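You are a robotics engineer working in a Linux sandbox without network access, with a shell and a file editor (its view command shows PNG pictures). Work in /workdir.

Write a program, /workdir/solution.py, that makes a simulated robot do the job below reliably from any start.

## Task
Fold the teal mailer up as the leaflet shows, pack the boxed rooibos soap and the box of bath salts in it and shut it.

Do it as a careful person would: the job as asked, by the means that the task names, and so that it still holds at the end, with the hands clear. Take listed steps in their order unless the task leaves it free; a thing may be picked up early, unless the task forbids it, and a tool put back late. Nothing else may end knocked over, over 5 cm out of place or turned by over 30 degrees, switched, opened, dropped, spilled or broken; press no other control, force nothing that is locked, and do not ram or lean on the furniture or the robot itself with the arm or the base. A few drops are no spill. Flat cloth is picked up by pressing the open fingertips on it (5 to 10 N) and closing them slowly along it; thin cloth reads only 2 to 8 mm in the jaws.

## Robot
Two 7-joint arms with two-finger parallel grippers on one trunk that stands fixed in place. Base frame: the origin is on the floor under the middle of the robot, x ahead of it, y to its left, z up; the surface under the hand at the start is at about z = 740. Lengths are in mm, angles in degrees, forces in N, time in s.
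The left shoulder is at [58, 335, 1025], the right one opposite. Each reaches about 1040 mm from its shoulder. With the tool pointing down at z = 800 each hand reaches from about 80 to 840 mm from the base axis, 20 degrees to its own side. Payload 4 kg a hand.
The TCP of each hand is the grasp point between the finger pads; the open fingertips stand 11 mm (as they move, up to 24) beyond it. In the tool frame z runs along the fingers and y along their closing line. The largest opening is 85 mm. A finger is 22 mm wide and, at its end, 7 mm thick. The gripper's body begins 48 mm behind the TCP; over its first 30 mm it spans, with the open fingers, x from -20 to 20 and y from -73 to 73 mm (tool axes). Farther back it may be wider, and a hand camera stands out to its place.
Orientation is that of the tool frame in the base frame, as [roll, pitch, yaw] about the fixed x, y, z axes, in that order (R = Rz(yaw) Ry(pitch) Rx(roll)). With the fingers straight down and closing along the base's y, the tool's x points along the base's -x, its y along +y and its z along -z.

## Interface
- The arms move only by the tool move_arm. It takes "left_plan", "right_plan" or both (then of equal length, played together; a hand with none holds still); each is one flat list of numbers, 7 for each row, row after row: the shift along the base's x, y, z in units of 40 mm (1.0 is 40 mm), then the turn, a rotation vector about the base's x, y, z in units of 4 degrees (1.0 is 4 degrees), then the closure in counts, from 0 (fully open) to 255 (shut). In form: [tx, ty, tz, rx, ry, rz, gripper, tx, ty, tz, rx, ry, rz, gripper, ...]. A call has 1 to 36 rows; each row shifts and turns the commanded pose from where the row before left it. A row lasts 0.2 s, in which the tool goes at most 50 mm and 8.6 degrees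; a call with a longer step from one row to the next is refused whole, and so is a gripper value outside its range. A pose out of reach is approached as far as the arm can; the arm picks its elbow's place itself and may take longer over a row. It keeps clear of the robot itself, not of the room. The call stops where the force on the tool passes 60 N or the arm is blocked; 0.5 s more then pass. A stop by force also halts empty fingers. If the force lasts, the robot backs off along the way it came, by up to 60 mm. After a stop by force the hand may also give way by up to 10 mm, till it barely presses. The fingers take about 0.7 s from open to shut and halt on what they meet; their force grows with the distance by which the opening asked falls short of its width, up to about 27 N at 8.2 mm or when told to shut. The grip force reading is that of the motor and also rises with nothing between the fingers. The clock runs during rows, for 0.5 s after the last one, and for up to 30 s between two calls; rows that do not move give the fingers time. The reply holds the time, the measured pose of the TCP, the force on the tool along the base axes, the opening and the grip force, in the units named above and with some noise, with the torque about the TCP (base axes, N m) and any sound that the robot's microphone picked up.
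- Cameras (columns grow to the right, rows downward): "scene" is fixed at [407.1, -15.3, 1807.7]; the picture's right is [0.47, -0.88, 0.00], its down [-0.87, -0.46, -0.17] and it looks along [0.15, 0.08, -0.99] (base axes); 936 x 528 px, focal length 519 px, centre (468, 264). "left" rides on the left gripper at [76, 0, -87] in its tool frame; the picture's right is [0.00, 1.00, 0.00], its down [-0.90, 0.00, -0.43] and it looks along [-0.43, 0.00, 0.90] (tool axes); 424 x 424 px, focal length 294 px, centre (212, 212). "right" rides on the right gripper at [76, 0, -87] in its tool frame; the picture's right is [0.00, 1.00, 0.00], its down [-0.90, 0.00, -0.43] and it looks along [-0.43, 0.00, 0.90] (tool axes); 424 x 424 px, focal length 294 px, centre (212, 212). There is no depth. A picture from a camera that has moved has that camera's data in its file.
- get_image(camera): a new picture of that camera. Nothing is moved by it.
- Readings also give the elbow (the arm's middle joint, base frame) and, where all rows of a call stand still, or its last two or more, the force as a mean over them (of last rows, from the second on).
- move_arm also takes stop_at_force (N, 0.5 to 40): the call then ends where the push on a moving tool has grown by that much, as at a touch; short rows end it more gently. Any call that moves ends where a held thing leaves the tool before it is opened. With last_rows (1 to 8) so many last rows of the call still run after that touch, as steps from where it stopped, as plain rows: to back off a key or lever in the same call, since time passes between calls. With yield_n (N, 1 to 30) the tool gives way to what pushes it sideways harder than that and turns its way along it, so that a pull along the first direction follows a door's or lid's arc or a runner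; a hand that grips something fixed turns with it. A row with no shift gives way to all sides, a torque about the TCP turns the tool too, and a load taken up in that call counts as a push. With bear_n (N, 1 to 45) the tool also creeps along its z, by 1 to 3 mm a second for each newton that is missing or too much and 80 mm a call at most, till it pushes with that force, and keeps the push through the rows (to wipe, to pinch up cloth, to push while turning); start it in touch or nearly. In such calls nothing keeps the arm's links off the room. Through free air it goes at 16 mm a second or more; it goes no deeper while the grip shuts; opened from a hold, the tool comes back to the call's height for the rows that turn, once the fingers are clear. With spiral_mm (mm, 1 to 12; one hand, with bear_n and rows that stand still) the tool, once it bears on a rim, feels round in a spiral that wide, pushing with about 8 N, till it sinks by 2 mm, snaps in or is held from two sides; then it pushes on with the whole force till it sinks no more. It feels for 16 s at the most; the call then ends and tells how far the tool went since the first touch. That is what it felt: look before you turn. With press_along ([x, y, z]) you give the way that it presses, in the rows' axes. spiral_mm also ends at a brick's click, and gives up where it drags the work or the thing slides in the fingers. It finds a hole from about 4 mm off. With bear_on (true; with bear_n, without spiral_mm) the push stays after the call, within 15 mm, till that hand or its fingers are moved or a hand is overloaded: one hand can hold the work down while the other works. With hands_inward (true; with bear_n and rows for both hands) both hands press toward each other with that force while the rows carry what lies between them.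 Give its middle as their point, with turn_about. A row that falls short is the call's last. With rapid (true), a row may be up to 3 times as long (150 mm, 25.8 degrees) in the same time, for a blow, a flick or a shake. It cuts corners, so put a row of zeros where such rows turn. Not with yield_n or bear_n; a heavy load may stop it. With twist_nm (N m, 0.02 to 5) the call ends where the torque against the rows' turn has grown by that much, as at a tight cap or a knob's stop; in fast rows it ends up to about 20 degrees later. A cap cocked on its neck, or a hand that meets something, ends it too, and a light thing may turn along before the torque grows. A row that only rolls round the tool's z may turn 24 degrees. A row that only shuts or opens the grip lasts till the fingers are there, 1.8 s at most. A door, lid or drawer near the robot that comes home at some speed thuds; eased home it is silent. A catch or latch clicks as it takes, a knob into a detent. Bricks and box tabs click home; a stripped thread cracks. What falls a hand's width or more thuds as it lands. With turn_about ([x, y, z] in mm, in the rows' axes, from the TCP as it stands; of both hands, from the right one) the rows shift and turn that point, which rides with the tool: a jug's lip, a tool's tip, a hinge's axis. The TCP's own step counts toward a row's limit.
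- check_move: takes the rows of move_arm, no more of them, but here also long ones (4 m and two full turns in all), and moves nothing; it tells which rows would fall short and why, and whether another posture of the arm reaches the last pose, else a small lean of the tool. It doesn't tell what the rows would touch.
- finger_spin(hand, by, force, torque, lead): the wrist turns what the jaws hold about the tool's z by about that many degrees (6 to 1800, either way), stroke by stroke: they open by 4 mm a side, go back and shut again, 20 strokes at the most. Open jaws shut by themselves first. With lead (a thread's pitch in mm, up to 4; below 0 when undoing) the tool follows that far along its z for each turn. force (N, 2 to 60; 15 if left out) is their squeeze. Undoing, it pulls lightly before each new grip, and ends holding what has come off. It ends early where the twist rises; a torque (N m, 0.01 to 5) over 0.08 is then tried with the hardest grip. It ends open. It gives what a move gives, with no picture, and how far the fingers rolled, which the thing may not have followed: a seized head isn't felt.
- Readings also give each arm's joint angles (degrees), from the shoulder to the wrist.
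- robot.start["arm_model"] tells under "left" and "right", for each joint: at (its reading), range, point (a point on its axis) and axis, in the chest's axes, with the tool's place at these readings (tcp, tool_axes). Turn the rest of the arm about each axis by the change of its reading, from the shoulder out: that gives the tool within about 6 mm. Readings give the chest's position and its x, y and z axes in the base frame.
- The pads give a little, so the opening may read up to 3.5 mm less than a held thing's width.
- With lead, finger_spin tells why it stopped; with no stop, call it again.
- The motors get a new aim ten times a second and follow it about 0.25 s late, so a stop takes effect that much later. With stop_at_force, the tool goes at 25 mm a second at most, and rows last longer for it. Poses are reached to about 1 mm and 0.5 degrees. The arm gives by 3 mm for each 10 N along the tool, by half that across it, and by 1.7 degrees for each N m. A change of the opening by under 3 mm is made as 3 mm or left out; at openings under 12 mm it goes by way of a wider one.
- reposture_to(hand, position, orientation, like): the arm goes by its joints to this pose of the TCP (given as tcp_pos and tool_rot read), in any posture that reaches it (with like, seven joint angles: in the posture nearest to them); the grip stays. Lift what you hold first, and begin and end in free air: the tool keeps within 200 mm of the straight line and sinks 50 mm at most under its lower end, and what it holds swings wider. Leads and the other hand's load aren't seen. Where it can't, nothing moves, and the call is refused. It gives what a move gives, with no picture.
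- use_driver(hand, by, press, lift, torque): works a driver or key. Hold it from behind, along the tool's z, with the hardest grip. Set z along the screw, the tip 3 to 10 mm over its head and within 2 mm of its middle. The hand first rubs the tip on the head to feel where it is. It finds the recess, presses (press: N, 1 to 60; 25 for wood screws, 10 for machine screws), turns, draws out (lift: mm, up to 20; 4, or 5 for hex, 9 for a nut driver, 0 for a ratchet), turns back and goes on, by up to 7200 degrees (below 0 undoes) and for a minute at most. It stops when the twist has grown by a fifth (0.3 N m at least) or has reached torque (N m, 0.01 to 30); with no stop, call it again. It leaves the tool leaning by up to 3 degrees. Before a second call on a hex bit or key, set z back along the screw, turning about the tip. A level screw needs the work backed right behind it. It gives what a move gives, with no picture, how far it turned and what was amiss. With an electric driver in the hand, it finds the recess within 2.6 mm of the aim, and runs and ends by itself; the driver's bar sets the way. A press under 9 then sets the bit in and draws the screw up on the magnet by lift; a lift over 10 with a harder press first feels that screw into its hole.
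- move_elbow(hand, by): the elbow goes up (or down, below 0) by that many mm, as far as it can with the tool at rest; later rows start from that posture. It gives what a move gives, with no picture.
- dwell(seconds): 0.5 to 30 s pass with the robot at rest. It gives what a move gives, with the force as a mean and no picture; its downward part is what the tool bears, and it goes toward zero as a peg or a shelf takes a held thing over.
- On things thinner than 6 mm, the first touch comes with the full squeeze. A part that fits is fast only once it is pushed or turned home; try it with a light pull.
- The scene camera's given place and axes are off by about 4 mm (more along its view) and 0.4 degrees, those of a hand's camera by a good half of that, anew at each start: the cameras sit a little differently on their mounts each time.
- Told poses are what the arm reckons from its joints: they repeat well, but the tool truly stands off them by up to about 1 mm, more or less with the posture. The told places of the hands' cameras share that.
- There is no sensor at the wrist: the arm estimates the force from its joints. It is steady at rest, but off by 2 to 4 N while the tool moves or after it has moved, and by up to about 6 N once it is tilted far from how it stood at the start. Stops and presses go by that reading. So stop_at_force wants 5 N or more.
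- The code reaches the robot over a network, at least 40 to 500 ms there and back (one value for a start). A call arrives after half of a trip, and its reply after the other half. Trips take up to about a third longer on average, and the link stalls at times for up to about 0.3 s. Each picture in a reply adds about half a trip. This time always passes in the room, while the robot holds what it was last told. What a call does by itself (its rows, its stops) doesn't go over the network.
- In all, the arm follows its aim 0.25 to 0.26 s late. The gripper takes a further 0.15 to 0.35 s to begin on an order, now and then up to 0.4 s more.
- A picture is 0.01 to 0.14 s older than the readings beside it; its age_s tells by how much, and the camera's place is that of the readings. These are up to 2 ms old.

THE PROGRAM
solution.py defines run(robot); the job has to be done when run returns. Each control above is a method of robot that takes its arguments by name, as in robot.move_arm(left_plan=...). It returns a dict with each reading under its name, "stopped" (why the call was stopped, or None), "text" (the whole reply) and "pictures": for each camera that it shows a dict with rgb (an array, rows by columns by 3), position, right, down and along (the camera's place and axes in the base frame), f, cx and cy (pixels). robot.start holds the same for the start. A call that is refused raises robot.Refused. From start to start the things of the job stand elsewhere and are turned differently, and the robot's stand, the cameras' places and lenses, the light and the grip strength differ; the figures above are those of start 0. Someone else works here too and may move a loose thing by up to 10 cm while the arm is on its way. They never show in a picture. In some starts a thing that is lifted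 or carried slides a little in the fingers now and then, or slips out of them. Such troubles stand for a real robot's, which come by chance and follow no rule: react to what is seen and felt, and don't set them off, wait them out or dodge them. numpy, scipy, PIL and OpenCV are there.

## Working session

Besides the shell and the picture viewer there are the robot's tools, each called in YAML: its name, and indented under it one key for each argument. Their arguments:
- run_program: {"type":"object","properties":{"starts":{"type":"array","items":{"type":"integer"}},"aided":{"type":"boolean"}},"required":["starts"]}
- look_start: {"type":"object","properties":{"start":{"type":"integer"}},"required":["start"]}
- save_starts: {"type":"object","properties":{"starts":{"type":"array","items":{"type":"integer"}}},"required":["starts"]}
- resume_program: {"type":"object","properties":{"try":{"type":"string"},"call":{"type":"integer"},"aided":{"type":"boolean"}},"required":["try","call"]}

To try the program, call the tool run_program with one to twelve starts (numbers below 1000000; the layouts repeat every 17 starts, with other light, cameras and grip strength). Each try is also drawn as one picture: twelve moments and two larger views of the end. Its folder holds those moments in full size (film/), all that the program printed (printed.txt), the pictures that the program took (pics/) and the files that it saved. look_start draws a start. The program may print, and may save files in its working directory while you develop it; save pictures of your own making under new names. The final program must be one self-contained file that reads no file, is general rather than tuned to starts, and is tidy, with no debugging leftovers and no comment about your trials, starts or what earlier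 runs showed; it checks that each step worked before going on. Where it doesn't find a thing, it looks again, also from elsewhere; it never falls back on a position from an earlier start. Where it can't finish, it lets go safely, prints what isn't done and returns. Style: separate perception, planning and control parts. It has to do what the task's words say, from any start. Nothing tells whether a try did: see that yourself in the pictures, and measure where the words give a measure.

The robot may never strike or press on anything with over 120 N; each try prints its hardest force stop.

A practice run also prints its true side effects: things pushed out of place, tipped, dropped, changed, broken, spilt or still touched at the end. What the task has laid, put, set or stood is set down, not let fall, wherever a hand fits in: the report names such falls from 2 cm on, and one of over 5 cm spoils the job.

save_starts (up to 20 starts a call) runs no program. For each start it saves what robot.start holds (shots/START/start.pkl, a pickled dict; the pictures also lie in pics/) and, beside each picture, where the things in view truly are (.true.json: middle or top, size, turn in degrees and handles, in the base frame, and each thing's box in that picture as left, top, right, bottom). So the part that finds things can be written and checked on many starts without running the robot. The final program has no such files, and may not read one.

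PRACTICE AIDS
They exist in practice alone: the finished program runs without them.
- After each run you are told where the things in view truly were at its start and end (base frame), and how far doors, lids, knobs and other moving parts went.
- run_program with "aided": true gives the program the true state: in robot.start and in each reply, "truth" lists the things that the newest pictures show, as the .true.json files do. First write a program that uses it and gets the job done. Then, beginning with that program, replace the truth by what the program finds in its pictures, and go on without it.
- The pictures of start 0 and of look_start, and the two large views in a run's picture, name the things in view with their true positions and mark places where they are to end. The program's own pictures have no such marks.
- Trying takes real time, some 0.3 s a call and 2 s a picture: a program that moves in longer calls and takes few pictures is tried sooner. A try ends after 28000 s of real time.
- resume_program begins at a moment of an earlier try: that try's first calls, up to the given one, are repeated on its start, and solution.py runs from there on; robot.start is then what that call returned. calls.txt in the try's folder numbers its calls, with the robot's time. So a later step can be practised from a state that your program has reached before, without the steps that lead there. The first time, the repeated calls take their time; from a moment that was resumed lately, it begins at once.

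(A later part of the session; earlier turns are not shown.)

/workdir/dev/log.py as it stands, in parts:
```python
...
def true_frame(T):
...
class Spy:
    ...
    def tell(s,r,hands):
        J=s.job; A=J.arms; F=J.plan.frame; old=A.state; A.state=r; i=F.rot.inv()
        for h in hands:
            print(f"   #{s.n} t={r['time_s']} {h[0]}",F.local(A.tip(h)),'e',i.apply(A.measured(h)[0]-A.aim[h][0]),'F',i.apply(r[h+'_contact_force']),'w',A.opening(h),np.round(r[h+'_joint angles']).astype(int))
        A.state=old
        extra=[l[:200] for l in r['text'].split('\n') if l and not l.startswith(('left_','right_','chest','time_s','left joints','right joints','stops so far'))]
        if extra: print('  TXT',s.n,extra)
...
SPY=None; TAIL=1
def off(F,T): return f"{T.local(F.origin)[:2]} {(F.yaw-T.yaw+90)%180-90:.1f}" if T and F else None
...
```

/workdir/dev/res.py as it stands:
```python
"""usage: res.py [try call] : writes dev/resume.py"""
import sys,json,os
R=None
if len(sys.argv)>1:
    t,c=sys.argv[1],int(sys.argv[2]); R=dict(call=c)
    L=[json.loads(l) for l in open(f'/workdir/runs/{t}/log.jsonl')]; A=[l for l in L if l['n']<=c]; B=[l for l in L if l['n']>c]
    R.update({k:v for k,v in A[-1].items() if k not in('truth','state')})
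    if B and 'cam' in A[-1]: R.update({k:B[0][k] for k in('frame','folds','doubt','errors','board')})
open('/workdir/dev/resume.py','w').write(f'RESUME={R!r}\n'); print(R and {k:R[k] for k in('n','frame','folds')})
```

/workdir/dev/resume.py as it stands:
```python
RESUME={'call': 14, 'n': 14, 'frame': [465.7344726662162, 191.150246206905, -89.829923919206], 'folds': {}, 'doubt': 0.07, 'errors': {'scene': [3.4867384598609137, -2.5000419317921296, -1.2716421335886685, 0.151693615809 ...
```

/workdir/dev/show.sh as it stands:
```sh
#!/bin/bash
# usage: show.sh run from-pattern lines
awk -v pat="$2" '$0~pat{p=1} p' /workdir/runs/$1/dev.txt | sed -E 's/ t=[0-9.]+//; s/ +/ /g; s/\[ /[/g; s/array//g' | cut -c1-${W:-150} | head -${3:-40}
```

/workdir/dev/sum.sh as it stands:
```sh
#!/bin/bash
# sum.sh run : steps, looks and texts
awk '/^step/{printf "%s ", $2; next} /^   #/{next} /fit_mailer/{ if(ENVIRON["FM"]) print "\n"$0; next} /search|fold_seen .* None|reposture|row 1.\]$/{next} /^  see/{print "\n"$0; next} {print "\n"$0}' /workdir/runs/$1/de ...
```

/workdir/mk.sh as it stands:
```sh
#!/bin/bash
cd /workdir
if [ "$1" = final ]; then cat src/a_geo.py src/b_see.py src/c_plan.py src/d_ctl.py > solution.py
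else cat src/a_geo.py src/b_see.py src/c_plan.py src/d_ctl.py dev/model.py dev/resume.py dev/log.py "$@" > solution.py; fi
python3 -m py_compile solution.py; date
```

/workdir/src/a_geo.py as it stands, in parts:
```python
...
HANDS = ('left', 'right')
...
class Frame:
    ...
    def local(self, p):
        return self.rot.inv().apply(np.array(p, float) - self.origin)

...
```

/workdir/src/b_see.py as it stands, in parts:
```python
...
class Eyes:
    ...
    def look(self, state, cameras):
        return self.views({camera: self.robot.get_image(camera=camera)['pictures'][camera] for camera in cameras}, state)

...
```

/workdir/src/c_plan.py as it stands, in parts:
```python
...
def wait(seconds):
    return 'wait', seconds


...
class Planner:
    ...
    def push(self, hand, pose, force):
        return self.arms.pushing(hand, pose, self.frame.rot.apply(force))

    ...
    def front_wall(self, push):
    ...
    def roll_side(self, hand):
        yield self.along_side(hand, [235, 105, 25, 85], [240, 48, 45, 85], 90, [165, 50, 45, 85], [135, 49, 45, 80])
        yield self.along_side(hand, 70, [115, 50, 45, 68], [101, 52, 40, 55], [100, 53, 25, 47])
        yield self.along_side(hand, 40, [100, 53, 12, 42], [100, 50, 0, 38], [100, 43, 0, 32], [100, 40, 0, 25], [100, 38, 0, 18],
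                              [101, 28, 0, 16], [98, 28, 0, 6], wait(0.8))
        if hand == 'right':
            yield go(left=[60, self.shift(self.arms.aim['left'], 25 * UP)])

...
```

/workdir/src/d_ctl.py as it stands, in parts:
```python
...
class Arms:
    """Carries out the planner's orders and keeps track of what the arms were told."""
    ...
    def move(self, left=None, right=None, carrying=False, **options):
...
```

resume_program:
  try: "063_start177"
  call: 14
  aided: true

```text
start 177: the program ran to its end; ended at 41 s after 11 calls; force stops 0; side effects: gift mailer is still touched; gift mailer front is still touched; picture: runs/064_start177/film.png
truly, at the start (base frame, mm): teal mailer middle [527.0, 126.0, 741.0], turned -60.0 degrees; boxed rooibos soap middle [575.0, -298.0, 757.0], turned 67.0 degrees; teal mailer inside top [531.0, 128.0, 743.0], turned -60.0 degrees; box of bath salts middle [490.0, -263.0, 757.0], turned 67.0 degrees; teal mailer left outer wall middle [462.0, 238.0, 741.0], turned to -0.0 degrees (shut 90.0, open 0.0); teal mailer left back ear middle [543.0, 275.0, 741.0], turned to 0.0 degrees (shut 90.0, open 0.0); teal mailer left wall top middle [444.0, 268.0, 741.0], turned to 0.0 degrees (shut 90.0, open 0.0); teal mailer left inner wall middle [427.0, 298.0, 741.0], turned to 0.0 degrees (shut 90.0, open 0.0); teal mailer left front ear middle [389.0, 186.0, 741.0], turned to -0.0 degrees (shut 90.0, open 0.0); teal mailer back wall middle [606.0, 171.0, 741.0], turned to -0.0 degrees (shut 90.0, open 0.0); teal mailer front wall middle [449.0, 80.0, 741.0], turned to 0.0 degrees (shut 90.0, open 0.0); teal mailer left lid wing middle [627.0, 312.0, 741.0], turned to 0.0 degrees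 (shut 90.0, open 0.0); toiletries board middle [532.0, -280.0, 744.0], turned 67.0 degrees; teal mailer lid middle [682.0, 216.0, 741.0], turned to -0.0 degrees (shut 90.0, open 0.0); teal mailer right outer wall middle [593.0, 13.0, 741.0], turned to -0.0 degrees (shut 90.0, open 0.0); teal mailer right back ear middle [665.0, 66.0, 741.0], turned to 0.0 degrees (shut 90.0, open 0.0)
truly, at the end (base frame, mm): teal mailer middle [467.0, 190.0, 741.0], turned -89.0 degrees; boxed rooibos soap middle [575.0, -298.0, 757.0], turned 67.0 degrees; teal mailer inside top [471.0, 190.0, 743.0], turned -89.0 degrees; box of bath salts middle [490.0, -263.0, 757.0], turned 67.0 degrees; teal mailer front wall middle [384.0, 189.0, 761.0], turned to 38.2 degrees (shut 90.0, open 0.0); teal mailer back wall middle [558.0, 192.0, 741.0], turned to 0.0 degrees (shut 90.0, open 0.0); teal mailer right front ear middle [386.0, 68.0, 760.0], turned to 0.0 degrees (shut 90.0, open 0.0); teal mailer right outer wall middle [469.0, 60.0, 741.0], turned to 0.0 degrees (shut 90.0, open 0.0); teal mailer left outer wall middle [466.0, 320.0, 742.0], turned to 0.1 degrees (shut 90.0, open 0.0); teal mailer right back ear middle [558.0, 70.0, 741.0], turned to 0.0 degrees (shut 90.0, open 0.0); teal mailer left back ear middle [555.0, 313.0, 742.0], turned to 0.0 degrees (shut 90.0, open 0.0); teal mailer lid middle [647.0, 193.0, 742.0], turned to -0.0 degrees (shut 90.0, open 0.0); teal mailer left front ear middle [383.0, 310.0, 760.0], turned to 0.0 degrees (shut 90.0, open 0.0); teal mailer right wall top middle [470.0, 25.0, 742.0], turned to 0.0 degrees (shut 90.0, open 0.0); teal mailer left wall top middle [465.0, 355.0, 742.0], turned to 0.0 degrees (shut 90.0, open 0.0); teal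 mailer right lid wing middle [649.0, 82.0, 742.0], turned to 0.0 degrees (shut 90.0, open 0.0)
truly, parts that move: teal mailer left outer wall turns from 90 (shut) to 0 (open) degrees: -0 at the start, -0 to 0.1 on the way, 0.1 at the end; teal mailer left back ear turns from 90 (shut) to 0 (open) degrees: 0 at the start, 0 to 0 on the way, 0 at the end; teal mailer left wall top turns from 90 (shut) to 0 (open) degrees: 0 at the start, 0 to 0 on the way, 0 at the end; teal mailer left inner wall turns from 90 (shut) to 0 (open) degrees: 0 at the start, 0 to 0 on the way, 0 at the end; teal mailer left front ear turns from 90 (shut) to 0 (open) degrees: -0 at the start, -0 to -0 on the way, 0 at the end; teal mailer back wall turns from 90 (shut) to 0 (open) degrees: -0 at the start, -0 to -0 on the way, 0 at the end; teal mailer front wall turns from 90 (shut) to 0 (open) degrees: 0 at the start, 0 to 38.2 on the way, 38.2 at the end; teal mailer left lid wing turns from 90 (shut) to 0 (open) degrees: 0 at the start, 0 to 0 on the way, 0 at the end
The mailer is folded, packed and shut.
```

```bash
cd /workdir && W=130 dev/show.sh $(ls runs | tail -1) "" 30; W=150 dev/show.sh 061_start4 "step hold_right" 14 | tail -9
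```

```text
 #15 l [14.2 24. 7.1] e [-0.7 13.7 22.7] F [-0.3 8.5 40.8] w 0.0 [1 43 0 112 -51 33 -46]
 #15 r [29.6 -133.2 -0.1] e [-2.5 -20.5 1.4] F [-0.9 -26.2 5.6] w 0.0 [36 64 -51 78 50 63 88]
 #16 l [14.2 24.2 7.1] e [-0.7 13.8 22.7] F [-0.3 8.6 40.9] w 0.0 [1 43 0 112 -51 33 -46]
 #16 r [29.7 -133.1 -0. ] e [-2.5 -20.4 -0.6] F [-0.3 -25.9 2.6] w 0.0 [36 64 -51 78 50 63 88]
 #17 l [14.1 24.8 7.2] e [-0.8 14.4 22.8] F [-0.2 10.5 39.7] w 0.0 [1 43 -1 112 -51 32 -46]
 #17 r [30.1 -132.3 0.2] e [-2.1 -19.6 -2.4] F [-0.2 -25. -1. ] w 0.0 [35 64 -51 78 50 63 88]
 #18 l [14.1 25.3 7.2] e [-0.8 14.8 22.8] F [0. 10.9 39.7] w 0.0 [1 43 -1 112 -51 32 -46]
 #18 r [30.7 -131.6 4.3] e [-1.6 -19.1 -2.4] F [-2.4 -24.3 -2.6] w 0.0 [35 64 -51 78 49 63 88]
 #19 l [14.1 25.4 7.2] e [-0.8 14.9 22.8] F [0.1 11.2 39.6] w 0.0 [1 43 -1 112 -51 32 -46]
 #19 r [30.9 -131.4 6.5] e [-1.4 -19.4 -3.2] F [0.9 -23.5 -1.8] w 0.0 [35 64 -51 77 49 64 88]
 #20 l [14.2 25.5 7.2] e [-0.7 15. 22.8] F [0.1 11.4 39.4] w 0.0 [1 43 -1 112 -51 32 -46]
 #20 r [30.8 -130.8 10.5] e [-1.6 -19.3 -2.3] F [-1.2 -23.4 -1.5] w 0.0 [35 63 -52 77 49 64 88]
 #21 l [14.2 25.5 7.2] e [-0.7 15. 22.8] F [0.1 11.5 39.3] w 0.0 [1 43 -1 112 -51 32 -46]
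 #21 r [31.1 -129.4 15.4] e [-1.8 -19.1 -2. ] F [-2.6 -24.1 -0.7] w 0.0 [35 63 -52 77 49 64 89]
 #22 l [14.3 25.6 7.2] e [-0.6 15.1 22.8] F [0. 11.7 39.4] w 0.0 [1 43 -1 112 -51 32 -46]
 #22 r [31. -128.1 21. ] e [-2.3 -19.3 -1. ] F [0.5 -24.2 1. ] w 0.0 [34 63 -53 77 49 66 89]
 #23 l [14.2 25.6 7.2] e [-0.7 15.1 22.8] F [0.1 11.5 39.4] w 0.0 [1 43 -1 112 -51 32 -46]
 #23 r [31. -125.9 26.4] e [-2.4 -17.9 -0.3] F [0.3 -22.1 2.6] w 0.0 [34 63 -53 76 49 66 89]
 #24 l [14.2 25.6 7.2] e [-0.7 15.1 22.8] F [0.2 11.6 39.3] w 0.0 [1 43 -1 112 -51 32 -46]
 #24 r [31.1 -122.5 32.8] e [-2.3 -15.8 1.3] F [0.8 -20.9 4.1] w 0.0 [34 62 -53 76 49 67 89]
 #25 l [14.2 25.6 7.2] e [-0.7 15.1 22.8] F [0.1 11.5 39.4] w 0.0 [1 43 -1 112 -51 32 -46]
 #25 r [31.1 -118.5 38.7] e [-2.2 -13.8 2.6] F [0.4 -18.7 6.4] w 0.0 [34 62 -54 75 49 68 90]
The mailer is folded, packed and shut.
step crease_side #87
 #88 l [-250. -3.2 -0. ] e [-1. -0.1 2.2] F [1.6 -1.6 7.9] w 0.0 [15 49 33 98 -36 45 -55]
 #89 l [-240.5 -2.8 -0.2] e [-12.7 1.1 2.6] F [-14.9 0.4 5.5] w 0.0 [17 49 34 98 -36 44 -57]
 #89 r [29.4 -12.2 5.3] e [0.9 8. 22.5] F [7.7 -0.5 29.5] w 0.0 [42 55 16 78 -41 45 -94]
 #90 l [-213.5 -3.3 53.5] e [-8.6 2.8 6.2] F [-9.4 0.8 11.7] w 0.0 [37 48 47 96 -25 49 -76]
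 #91 l [-258.2 -2.2 40.4] e [3. 0.6 0.7] F [0.4 -1.9 1. ] w 0.0 [23 46 40 97 -29 47 -62]
 #91 r [29.6 -11.8 6.2] e [-6.4 6.7 25. ] F [0.4 0.9 -0.2] w 0.0 [42 55 16 78 -42 44 -94]
 TXT 91 ['stopped in row 4 (left hand): the held thing left the tool; the commanded pose is now the measured one']
 #92 l [-261.2 -2.8 39.4] e [-0.3 -0.1 -0.2] F [-0.9 -1.2 0.6] w 0.0 [22 46 40 97 -30 47 -61]
```

```bash
cd /workdir && cat > dev/x4.py <<'E'
TAIL=4
import itertools
def custom(job, stages):
    def t():
        A=job.arms
        order=list(itertools.islice(job.plan.front_wall(25),4,5))[0][1]
        try: A.move(**order)
        finally:
            SPY.tell(A.state,HANDS); job.look()
    return [('t',t)]
Arms.let_go=lambda s:None
E
./mk.sh dev/x4.py
```

```text
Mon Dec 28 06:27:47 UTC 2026
```

resume_program:
  try: "063_start177"
  call: 14
  aided: true

```text
start 177: the program ran to its end; ended at 33 s after 4 calls; force stops 1, the hardest at 60 N; side effects: gift mailer is still touched; picture: runs/065_start177/film.png
truly, at the start (base frame, mm): teal mailer middle [527.0, 126.0, 741.0], turned -60.0 degrees; boxed rooibos soap middle [575.0, -298.0, 757.0], turned 67.0 degrees; teal mailer inside top [531.0, 128.0, 743.0], turned -60.0 degrees; box of bath salts middle [490.0, -263.0, 757.0], turned 67.0 degrees; teal mailer left outer wall middle [462.0, 238.0, 741.0], turned to -0.0 degrees (shut 90.0, open 0.0); teal mailer left back ear middle [543.0, 275.0, 741.0], turned to 0.0 degrees (shut 90.0, open 0.0); teal mailer left wall top middle [444.0, 268.0, 741.0], turned to 0.0 degrees (shut 90.0, open 0.0); teal mailer left inner wall middle [427.0, 298.0, 741.0], turned to 0.0 degrees (shut 90.0, open 0.0); teal mailer left front ear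 middle [389.0, 186.0, 741.0], turned to -0.0 degrees (shut 90.0, open 0.0); teal mailer back wall middle [606.0, 171.0, 741.0], turned to -0.0 degrees (shut 90.0, open 0.0); teal mailer front wall middle [449.0, 80.0, 741.0], turned to 0.0 degrees (shut 90.0, open 0.0); teal mailer left lid wing middle [627.0, 312.0, 741.0], turned to 0.0 degrees (shut 90.0, open 0.0); toiletries board middle [532.0, -280.0, 744.0], turned 67.0 degrees; teal mailer lid middle [682.0, 216.0, 741.0], turned to -0.0 degrees (shut 90.0, open 0.0); teal mailer right outer wall middle [593.0, 13.0, 741.0], turned to -0.0 degrees (shut 90.0, open 0.0); teal mailer right back ear middle [665.0, 66.0, 741.0], turned to 0.0 degrees (shut 90.0, open 0.0)
truly, at the end (base frame, mm): teal mailer middle [473.0, 190.0, 741.0], turned -88.0 degrees; boxed rooibos soap middle [575.0, -298.0, 757.0], turned 67.0 degrees; teal mailer inside top [477.0, 191.0, 743.0], turned -88.0 degrees; box of bath salts middle [490.0, -263.0, 757.0], turned 67.0 degrees; teal mailer front wall middle [383.0, 187.0, 742.0], turned to 1.1 degrees (shut 90.0, open 0.0); teal mailer back wall middle [564.0, 194.0, 742.0], turned to 0.2 degrees (shut 90.0, open 0.0); teal mailer right front ear middle [389.0, 66.0, 742.0], turned to 0.4 degrees (shut 90.0, open 0.0); teal mailer right outer wall middle [479.0, 60.0, 742.0], turned to 0.6 degrees (shut 90.0, open 0.0); teal mailer left outer wall middle [468.0, 320.0, 742.0], turned to 0.4 degrees (shut 90.0, open 0.0); teal mailer right back ear middle [567.0, 73.0, 742.0], turned to 0.5 degrees (shut 90.0, open 0.0); teal mailer left back ear middle [558.0, 315.0, 742.0], turned to 0.5 degrees (shut 90.0, open 0.0); teal mailer left front ear middle [380.0, 308.0,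 742.0], turned to 0.5 degrees (shut 90.0, open 0.0); teal mailer lid middle [653.0, 197.0, 742.0], turned to -0.2 degrees (shut 90.0, open 0.0); teal mailer right wall top middle [480.0, 26.0, 742.0], turned to -0.1 degrees (shut 90.0, open 0.0); teal mailer left wall top middle [467.0, 355.0, 742.0], turned to -0.0 degrees (shut 90.0, open 0.0); teal mailer right lid wing middle [658.0, 87.0, 742.0], turned to 0.1 degrees (shut 90.0, open 0.0)
truly, parts that move: teal mailer left outer wall turns from 90 (shut) to 0 (open) degrees: -0 at the start, -0 to 0.4 on the way, 0.4 at the end; teal mailer left back ear turns from 90 (shut) to 0 (open) degrees: 0 at the start, 0 to 0.5 on the way, 0.5 at the end; teal mailer left wall top turns from 90 (shut) to 0 (open) degrees: 0 at the start, 0 to 0 on the way, -0 at the end; teal mailer left inner wall turns from 90 (shut) to 0 (open) degrees: 0 at the start, 0 to 0 on the way, 0 at the end; teal mailer left front ear turns from 90 (shut) to 0 (open) degrees: -0 at the start, -0 to 0.5 on the way, 0.5 at the end; teal mailer back wall turns from 90 (shut) to 0 (open) degrees: -0 at the start, -0 to 0.2 on the way, 0.2 at the end; teal mailer front wall turns from 90 (shut) to 0 (open) degrees: 0 at the start, 0 to 1.1 on the way, 1.1 at the end; teal mailer left lid wing turns from 90 (shut) to 0 (open) degrees: 0 at the start, 0 to 0 on the way, 0 at the end
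   #15 t=31.5 r [  30.4 -130.9    0.3] e [0. 0. 0.] F [-0.1  0.3 -0.5] w 0.0 [ 35  64 -51  78  49  63  88]
  TXT 15 ['stopped in row 5 (left hand): the force on the tool passed its limit at 60 N (the readings are from after the stop); the commanded pose is now the measured one']
  see #18  []
Stopped: stopped in row 5 (left hand): the force on the tool passed its limit at 60 N (the readings are from after the stop); the commanded pose is now the measured one. Not done: t.
```

```bash
cd /workdir && cat > dev/x4.py <<'E'
TAIL=30
import itertools
def custom(job, stages):
    def t():
        A=job.arms; F=job.plan.frame
        order=list(itertools.islice(job.plan.front_wall(25),4,5))[0][1]
        rows=A.rows('right',order['right'])[:5]; base=A.aim['right']
        for r in rows: print('row',F.local(r[0]))
        less=lambda r,f:job.plan.push('right',r,(0,-f,0))
        def trial(name,rs,**k):
            print(name); A.move(right=rs,**k); A.move(right=[20,*[r for r in rs[::-1] if isinstance(r,tuple)],base,wait(0.4)],left=[A.aim['left']])
        try:
            trial('20N',[less(r,5) for r in rows])
            trial('slow',[6,*rows])
            trial('left zeros',rows,left=[A.aim['left']])
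            trial('same',rows)
            trial('same',rows)
        finally:
            SPY.tell(A.state,HANDS)
    return [('t',t)]
Arms.let_go=lambda s:None
E
./mk.sh dev/x4.py
```

```text
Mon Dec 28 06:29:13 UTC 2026
```

resume_program:
  try: "063_start177"
  call: 14

```text
start 177: the program ran to its end; ended at 54 s after 10 calls; force stops 0; side effects: gift mailer is still touched; gift mailer front is still touched; picture: runs/066_start177/film.png
truly, at the start (base frame, mm): teal mailer middle [527.0, 126.0, 741.0], turned -60.0 degrees; boxed rooibos soap middle [575.0, -298.0, 757.0], turned 67.0 degrees; teal mailer inside top [531.0, 128.0, 743.0], turned -60.0 degrees; box of bath salts middle [490.0, -263.0, 757.0], turned 67.0 degrees; teal mailer left outer wall middle [462.0, 238.0, 741.0], turned to -0.0 degrees (shut 90.0, open 0.0); teal mailer left back ear middle [543.0, 275.0, 741.0], turned to 0.0 degrees (shut 90.0, open 0.0); teal mailer left wall top middle [444.0, 268.0, 741.0], turned to 0.0 degrees (shut 90.0, open 0.0); teal mailer left inner wall middle [427.0, 298.0, 741.0], turned to 0.0 degrees (shut 90.0, open 0.0); teal mailer left front ear middle [389.0, 186.0, 741.0], turned to -0.0 degrees (shut 90.0, open 0.0); teal mailer back wall middle [606.0, 171.0, 741.0], turned to -0.0 degrees (shut 90.0, open 0.0); teal mailer front wall middle [449.0, 80.0, 741.0], turned to 0.0 degrees (shut 90.0, open 0.0); teal mailer left lid wing middle [627.0, 312.0, 741.0], turned to 0.0 degrees (shut 90.0, open 0.0); toiletries board middle [532.0, -280.0, 744.0], turned 67.0 degrees; teal mailer lid middle [682.0, 216.0, 741.0], turned to -0.0 degrees (shut 90.0, open 0.0); teal mailer right outer wall middle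 [593.0, 13.0, 741.0], turned to -0.0 degrees (shut 90.0, open 0.0); teal mailer right back ear middle [665.0, 66.0, 741.0], turned to 0.0 degrees (shut 90.0, open 0.0)
truly, at the end (base frame, mm): teal mailer middle [468.0, 190.0, 741.0], turned -89.0 degrees; boxed rooibos soap middle [575.0, -298.0, 757.0], turned 67.0 degrees; teal mailer inside top [472.0, 190.0, 743.0], turned -89.0 degrees; box of bath salts middle [490.0, -263.0, 757.0], turned 67.0 degrees; teal mailer front wall middle [378.0, 189.0, 741.0], turned to -0.0 degrees (shut 90.0, open 0.0); teal mailer back wall middle [558.0, 192.0, 741.0], turned to 0.0 degrees (shut 90.0, open 0.0); teal mailer right front ear middle [380.0, 68.0, 741.0], turned to 0.0 degrees (shut 90.0, open 0.0); teal mailer right outer wall middle [470.0, 60.0, 742.0], turned to 0.0 degrees (shut 90.0, open 0.0); teal mailer left outer wall middle [466.0, 320.0, 742.0], turned to 0.1 degrees (shut 90.0, open 0.0); teal mailer right back ear middle [559.0, 70.0, 742.0], turned to 0.0 degrees (shut 90.0, open 0.0); teal mailer left back ear middle [555.0, 313.0, 742.0], turned to 0.0 degrees (shut 90.0, open 0.0); teal mailer lid middle [647.0, 193.0, 742.0], turned to -0.0 degrees (shut 90.0, open 0.0); teal mailer left front ear middle [377.0, 310.0, 742.0], turned to 0.0 degrees (shut 90.0, open 0.0); teal mailer right wall top middle [470.0, 25.0, 742.0], turned to 0.0 degrees (shut 90.0, open 0.0); teal mailer left wall top middle [465.0, 355.0, 742.0], turned to 0.0 degrees (shut 90.0, open 0.0); teal mailer right lid wing middle [649.0, 83.0, 742.0], turned to 0.0 degrees (shut 90.0, open 0.0)
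truly, parts that move: teal mailer left outer wall turns from 90 (shut) to 0 (open) degrees: -0 at the start, -0 to 0.1 on the way, 0.1 at the end; teal mailer left back ear turns from 90 (shut) to 0 (open) degrees: 0 at the start, 0 to 0 on the way, 0 at the end; teal mailer left wall top turns from 90 (shut) to 0 (open) degrees: 0 at the start, 0 to 0 on the way, 0 at the end; teal mailer left inner wall turns from 90 (shut) to 0 (open) degrees: 0 at the start, 0 to 0 on the way, 0 at the end; teal mailer left front ear turns from 90 (shut) to 0 (open) degrees: -0 at the start, -0 to -0 on the way, 0 at the end; teal mailer back wall turns from 90 (shut) to 0 (open) degrees: -0 at the start, -0 to -0 on the way, 0 at the end; teal mailer front wall turns from 90 (shut) to 0 (open) degrees: 0 at the start, 0 to 6.5 on the way, -0 at the end; teal mailer left lid wing turns from 90 (shut) to 0 (open) degrees: 0 at the start, 0 to 0 on the way, 0 at the end
row [  32.  -110.7   22.7]
row [  32.  -110.7   24.8]
row [  32.1 -110.7   26.8]
row [  32.1 -110.5   30.9]
row [  32.2 -110.    33.9]
20N
   #15 t=31.7 r [  29.8 -132.7    7.1] e [ -2.1 -16.7  -2.3] F [ -0.4 -21.5  -3.1] w 0.0 [ 35  63 -51  78  49  63  88]
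   #16 t=34.4 l [14.2 24.4  7.1] e [-0.7 14.  22.7] F [-0.1  9.6 40.2] w 0.0 [  1  43  -1 112 -51  33 -46]
   #16 t=34.4 r [  29.9 -133.    -0. ] e [ -2.3 -19.    1.5] F [  1.7 -24.9   7.3] w 0.0 [ 35  64 -52  78  50  63  87]
slow
   #17 t=37.8 r [  30.9 -131.3    6.9] e [ -1.4 -19.3  -2.8] F [ -1.1 -23.7  -2.5] w 0.0 [ 35  64 -52  77  50  64  88]
   #18 t=40.4 l [14.4 25.4  7.1] e [-0.5 14.9 22.7] F [ 0.3 11.1 39.8] w 0.0 [  1  43  -1 112 -51  32 -46]
   #18 t=40.4 r [  30.8 -131.8   -0.1] e [ -1.4 -17.9   1.4] F [  1.9 -23.3   8. ] w 0.0 [ 35  64 -52  78  50  63  87]
left zeros
   #19 t=42.2 l [14.4 25.5  7.1] e [-0.5 15.  22.7] F [ 0.5 11.1 39.7] w 0.0 [  1  43  -1 112 -51  32 -46]
   #19 t=42.2 r [  30.8 -131.3    7.1] e [ -1.5 -19.3  -2.6] F [  0.4 -24.5  -1.3] w 0.0 [ 35  64 -52  77  50  64  88]
   #20 t=44.9 l [14.4 25.6  7.1] e [-0.5 15.1 22.7] F [ 0.3 11.3 39.7] w 0.0 [  1  43  -1 112 -51  32 -46]
   #20 t=44.9 r [  30.8 -131.6   -0. ] e [ -1.4 -17.7   1.5] F [  1.9 -25.9   7.1] w 0.0 [ 35  64 -51  78  50  63  87]
same
   #21 t=46.7 r [  31.1 -131.1    6.9] e [ -1.2 -19.1  -2.8] F [  0.2 -24.2  -1.6] w 0.0 [ 35  64 -52  77  50  64  88]
   #22 t=49.3 l [14.3 25.7  7.1] e [-0.6 15.2 22.7] F [ 0.4 11.5 39.9] w 0.0 [  1  43  -1 112 -51  32 -46]
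   #22 t=49.3 r [  31.1 -131.4    0.1] e [ -1.1 -17.5   1.6] F [  2.  -22.8   6.2] w 0.0 [ 35  64 -51  78  50  63  87]
same
   #23 t=51.1 r [  31.1 -130.9    6.7] e [ -1.2 -18.9  -3. ] F [  1.3 -25.1  -1.5] w 0.0 [ 35  64 -52  77  49  64  88]
   #24 t=53.7 l [14.3 25.8  7.1] e [-0.6 15.3 22.7] F [ 0.2 11.6 39.7] w 0.0 [  1  43  -1 112 -51  32 -46]
   #24 t=53.7 r [  31.1 -131.3   -0. ] e [ -1.1 -17.4   1.5] F [  3.4 -22.6   5.8] w 0.0 [ 35  64 -51  78  50  63  88]
   #24 t=53.7 l [14.3 25.8  7.1] e [-0.6 15.3 22.7] F [ 0.2 11.6 39.7] w 0.0 [  1  43  -1 112 -51  32 -46]
   #24 t=53.7 r [  31.1 -131.3   -0. ] e [ -1.1 -17.4   1.5] F [  3.4 -22.6   5.8] w 0.0 [ 35  64 -51  78  50  63  88]
The mailer is folded, packed and shut.
```

```bash
cd /workdir && cat > dev/x5.py <<'E'
TAIL=14
import itertools
def custom(job, stages):
    def t():
        A=job.arms; F=job.plan.frame; keep=A.aim['left']
        def see():
            v=job.look('scene','right'); print('true',off(true_frame(SPY.truth),F))
        o=[x[1] for x in job.plan.roll_side('right')]
        A.move(**o[0]); see()
        rows=A.rows('right',o[1]['right']); mv=Arms.move
        def once(s,**k):
            Arms.move=lambda s,**k:None
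            mv(s,**k); Arms.move=mv
        once(A,right=rows); SPY.tell(A.state,['left']); see()
    return [('t',t)]
Arms.let_go=lambda s:None
E
python3 dev/res.py 063_start176 62; ./mk.sh dev/x5.py
```

```text
{'n': 62, 'frame': [466.0000575463472, 190.5051846202488, -89.35259351743615], 'folds': {'front': 73, 'back': 67, 'lid': 0, 'left back ear': 84, 'left front ear': 84, 'right back ear': 84, 'right front ear': 84, 'right inner': 39, 'right outer': 42}}
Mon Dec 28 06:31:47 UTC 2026
```

resume_program:
  try: "063_start176"
  call: 62
  aided: true

```text
start 176: the program ran to its end; ended at 176 s after 6 calls; force stops 0; side effects: gift mailer right inner is still touched; picture: runs/067_start176/film.png
truly, at the start (base frame, mm): teal mailer middle [470.0, 162.0, 741.0], turned -113.0 degrees; boxed rooibos soap middle [379.0, -235.0, 757.0], turned -96.0 degrees; teal mailer inside top [474.0, 160.0, 743.0], turned -113.0 degrees; box of bath salts middle [471.0, -246.0, 757.0], turned -96.0 degrees; teal mailer left outer wall middle [522.0, 281.0, 741.0], turned to -0.0 degrees (shut 90.0, open 0.0); teal mailer left wall top middle [536.0, 313.0, 741.0], turned to 0.0 degrees (shut 90.0, open 0.0); teal mailer left front ear middle [437.0, 308.0, 741.0], turned to -0.0 degrees (shut 90.0, open 0.0); teal mailer left back ear middle [600.0, 238.0, 741.0], turned to 0.0 degrees (shut 90.0, open 0.0); teal mailer front wall middle [387.0, 198.0, 741.0], turned to 0.0 degrees (shut 90.0, open 0.0); teal mailer back wall middle [554.0, 126.0, 741.0], turned to -0.0 degrees (shut 90.0, open 0.0); teal mailer left inner wall middle [549.0, 345.0, 741.0], turned to 0.0 degrees (shut 90.0, open 0.0); toiletries board middle [425.0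, -240.0, 744.0], turned -96.0 degrees; teal mailer left lid wing middle [679.0, 192.0, 741.0], turned to 0.0 degrees (shut 90.0, open 0.0); teal mailer lid middle [635.0, 91.0, 741.0], turned to -0.0 degrees (shut 90.0, open 0.0); teal mailer right outer wall middle [419.0, 43.0, 741.0], turned to -0.0 degrees (shut 90.0, open 0.0); teal mailer right front ear middle [340.0, 86.0, 741.0], turned to -0.0 degrees (shut 90.0, open 0.0)
truly, at the end (base frame, mm): teal mailer middle [460.0, 245.0, 741.0], turned -85.0 degrees; boxed rooibos soap middle [379.0, -235.0, 757.0], turned -96.0 degrees; teal mailer inside top [464.0, 245.0, 743.0], turned -85.0 degrees; box of bath salts middle [471.0, -246.0, 757.0], turned -96.0 degrees; teal mailer right inner wall middle [472.0, 99.0, 818.0], turned to 53.3 degrees (shut 90.0, open 0.0); teal mailer right wall top middle [472.0, 97.0, 785.0], turned to 3.6 degrees (shut 90.0, open 0.0); teal mailer right outer wall middle [470.0, 123.0, 762.0], turned to 40.6 degrees (shut 90.0, open 0.0); teal mailer left back ear middle [495.0, 346.0, 778.0], turned to 84.5 degrees (shut 90.0, open 0.0); teal mailer right back ear middle [511.0, 151.0, 778.0], turned to 82.6 degrees (shut 90.0, open 0.0); teal mailer right front ear middle [428.0, 145.0, 777.0], turned to 84.6 degrees (shut 90.0, open 0.0); teal mailer left front ear middle [412.0, 339.0, 777.0], turned to 83.6 degrees (shut 90.0, open 0.0); teal mailer back wall middle [529.0, 251.0, 772.0], turned to 72.4 degrees (shut 90.0, open 0.0); teal mailer front wall middle [395.0, 240.0, 772.0], turned to 77.4 degrees (shut 90.0, open 0.0); teal mailer left outer wall middle [450.0, 375.0, 742.0], turned to 0.0 degrees (shut 90.0, open 0.0); teal mailer right lid wing middle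 [571.0, 143.0, 855.0], turned to 0.1 degrees (shut 90.0, open 0.0); teal mailer lid middle [561.0, 253.0, 854.0], turned to -6.5 degrees (shut 90.0, open 0.0)
truly, parts that move: teal mailer left outer wall turns from 90 (shut) to 0 (open) degrees: -0 at the start, -0 to 2.9 on the way, 0 at the end; teal mailer left wall top turns from 90 (shut) to 0 (open) degrees: 0 at the start, 0 to 0 on the way, -0 at the end; teal mailer left front ear turns from 90 (shut) to 0 (open) degrees: -0 at the start, -1.8 to 146.2 on the way, 83.6 at the end; teal mailer left back ear turns from 90 (shut) to 0 (open) degrees: 0 at the start, -1.4 to 148.1 on the way, 84.5 at the end; teal mailer front wall turns from 90 (shut) to 0 (open) degrees: 0 at the start, 0 to 135.7 on the way, 77.4 at the end; teal mailer back wall turns from 90 (shut) to 0 (open) degrees: -0 at the start, -0 to 135.3 on the way, 72.4 at the end; teal mailer left inner wall turns from 90 (shut) to 0 (open) degrees: 0 at the start, 0 to 0 on the way, -0 at the end; teal mailer left lid wing turns from 90 (shut) to 0 (open) degrees: 0 at the start, -0.6 to 1.3 on the way, -0.6 at the end
   #63 t=173.7 r [106.2   8.9  74.9] e [-1.   2.3  4. ] F [ 2.8 -1.5  6. ] w 81.2 [ 18  52 -22 128  14 -49 -20]
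  see #65 bw=92 fw=92 lbe=95 lfe=94 lid=-9 rbe=88 rfe=88 riw=45 row=46 []
true [-11.9  -0.9] -0.1
   #66 t=175.5 r [76.5 19.8 63.1] e [-2.4  1.8  1.8] F [-1.3 -0.6 -0.2] w 52.0 [ 51  43   0 119 -21 -30 -18]
  TXT 66 ['stopped in row 4 (right hand): the held thing left the tool; the commanded pose is now the measured one']
   #66 t=175.5 l [-100.1   -1.3   44.4] e [0. 0. 0.] F [-0.4 -0.4 -0.2] w 16.0 [ 32  37  39 114 -35  41 -62]
  TXT 66 ['stopped in row 4 (right hand): the held thing left the tool; the commanded pose is now the measured one']
  see #68 bw=72 fw=77 lbe=84 lfe=84 lid=-6 rbe=83 rfe=85 riw=53 row=41 []
true [-54.6  -5.1] 4.0
The mailer is folded, packed and shut.
```

```bash
cd /workdir && for r in 178 179; do dev/sum.sh 063_start$r | grep -v "^ see\|find_carton\|fit_carton\|as much as" | tr '\n' ' ' | cut -c1-1800; echo; echo; done;  W=150 dev/show.sh 063_start179 "#67 r" 9; grep "see" runs/063_start17[89]/dev.txt | sed -E 's/ +/ /g; s/array//g' | cut -c1-130 | awk 'NR%1==0' | grep -v soap | cut -c18-
```

```text
unwind unwind   find_board (([608., -338.]), 48) 0.1s hover  drag  front_wall  raise_lid back_wall  ear ear  swap ear ear  crease_side pinch_side raise_side  clamp_ears roll_side press_side   TXT 67 ['heard: click, click'] leave_side slide  pinch_front leave_front hold_right crease_side   TXT 85 ['stopped in row 4 (left hand): the held thing left the tool; the commanded pose is now the measured one'] pinch_side raise_side  roll_side   TXT 94 ['stopped in row 4 (left hand): the held thing left the tool; the commanded pose is now the measured one'] press_side   TXT 97 ['heard: click, click'] leave_side clear_hands look_down  over_carton  feel_down  grasp   fit_held [-1.5 -1.1 4.2] share 0.76 true (([1.7, 0.2, -1.1]), 0) 0.1s bring  over_mailer   fit_held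 [-0.3 0.8 4.5] share 0.75 true (([2.2, 0.2, -0. ]), 4) 0.1s lower  back_out leave_mailer look_down  over_carton  feel_down  grasp   fit_held [-2.4 -3.6 4.1] share 0.72 true (([-2.6, 0.1, -0.9]), 0) 0.1s bring   TXT 129 ['stopped in row 8 (right hand): the held thing left the tool; the commanded pose is now the measured one'] lift_empty look_inside  leave_mailer look_down  over_carton  feel_down  grasp   fit_held [-1.4 -5.9 -1.4] share 0.86 true (([-3.4, 0.4, -1.2]), 10) 0.1s bring  over_mailer   fit_held [-8.9 3.6 -0.6] share 0.87 true (([-2.7, -0.1, -1.3]), 6) 0.1s lower  back_out leave_mailer  pinch_front leave_front turn_to_tuck pinch_tuck bend_tuck wing  pinch_tuck pass_tuck wing  shut_lid  The mailer is folded, packed and shut. 


unwind unwind   find_board (([420., -242.]), 52) 0.1s hover  drag  front_wall  raise_lid back_wall  ear ear  swap ear ear  crease_side pinch_side raise_side  clamp_ears roll_side press_side ease_side press_side ease_side press_side ease_side press_side ease_side   TXT 74 ['heard: click, click'] press_side leave_side slide  pinch_front leave_front hold_right crease_side   TXT 93 ['stopped in row 4 (left hand): the held thing left the tool; the commanded pose is now the measured one'] pinch_side raise_side  roll_side   TXT 102 ['stopped in row 4 (left hand): the held thing left the tool; the commanded pose is now the measured one'] press_side   TXT 105 ['heard: click, click'] leave_side clear_hands look_down  over_carton  feel_down  grasp   fit_held [-2.1 0. 3.2] share 0.74 true (([-1.8, -0.1, -1.1]), 0) 0.1s bring  over_mailer   fit_held [-2.1 1.4 4.3] share 0.75 true (([-1.2, 1.3, -0.2]), 4) 0.1s lower  back_out leave_mailer look_down  over_carton  feel_down  grasp   fit_held [-3.5 -0.3 3.4] share 0.70 true (([-5.3, -0.1, -0.4]), 0) 0.1s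 bring  over_mailer   fit_held [-4.2 1.1 2.8] share 0.70 true (([-4.8, 0.8, 0.5]), 4) 0.1s lower  back_out leave_mailer  pinch_front leave_front turn_to_tuck pinch_tuck bend_tuck wing  pinch_tuck pass_tuck wing  shut_lid   TXT 173 ['stopped in row 26 (left hand): the held thing left the tool; the commanded pose is now the measured one'] The mailer is folded, packed and shut. 


/dev.txt: see #4 []
/dev.txt: see #10 []
/dev.txt: see #19 fw=78 []
/dev.txt: fold_seen front None 0.0s
/dev.txt: see #22 fw=78 []
/dev.txt: see #35 bw=74 fw=78 lid=-2 []
/dev.txt: fold_seen back None 0.0s
/dev.txt: see #41 bw=68 fw=72 lbe=85 lfe=85 lid=-2 []
/dev.txt: fold_seen left back ear None 0.0s
/dev.txt: fold_seen left front ear None 0.0s
/dev.txt: see #50 bw=68 fw=70 lbe=85 lfe=85 lid=-2 rbe=81 rfe=85 []
/dev.txt: fold_seen right back ear None 0.0s
/dev.txt: fold_seen right front ear None 0.0s
/dev.txt: see #60 bw=68 fw=70 lbe=84 lfe=85 lid=-2 rbe=81 rfe=85 riw=38 row=44 []
/dev.txt: fold_seen right outer None 0.0s
/dev.txt: see #74 bw=91 fw=91 lbe=81 lfe=82 lid=-6 []
/dev.txt: see #92 bw=89 fw=88 lbe=85 lfe=85 liw=42 low=42 lid=-6 row=90 []
/dev.txt: fold_seen left outer None 0.1s
/dev.txt: fold_seen left wing None 0.0s
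/dev.txt: fold_seen right wing None 0.0s
/dev.txt: see #186 bw=91 fw=89 liw=89 low=90 lwt=90 lid=89 rlw=90 row=90 rwt=86 []
/dev.txt: fold_seen lid None 0.0s
/dev.txt: see #4 []
/dev.txt: see #10 []
/dev.txt: see #19 fw=78 []
/dev.txt: fold_seen front None 0.0s
/dev.txt: see #22 fw=78 []
/dev.txt: see #35 bw=73 fw=78 []
/dev.txt: fold_seen back None 0.0s
/dev.txt: see #41 bw=65 fw=72 lbe=85 lfe=83 []
/dev.txt: fold_seen left back ear None 0.0s
/dev.txt: fold_seen left front ear None 0.0s
/dev.txt: see #50 bw=67 fw=72 lbe=85 lfe=83 rbe=83 rfe=83 []
/dev.txt: fold_seen right back ear None 0.0s
/dev.txt: fold_seen right front ear None 0.0s
/dev.txt: see #60 bw=67 fw=72 lbe=85 lfe=83 rbe=83 rfe=83 riw=40 row=43 []
/dev.txt: fold_seen right outer None 0.0s
/dev.txt: see #82 bw=88 fw=88 lbe=85 lfe=82 lid=-5 []
/dev.txt: see #100 bw=88 fw=89 lbe=85 lfe=85 liw=40 low=42 lid=-4 row=90 []
/dev.txt: fold_seen left outer None 0.1s
/dev.txt: fold_seen left wing None 0.0s
/dev.txt: fold_seen right wing None 0.0s
/dev.txt: see #180 bw=91 fw=89 liw=89 low=90 lwt=91 lid=89 rlw=90 row=90 rwt=84 tf=90 []
/dev.txt: fold_seen lid None 0.0s
```

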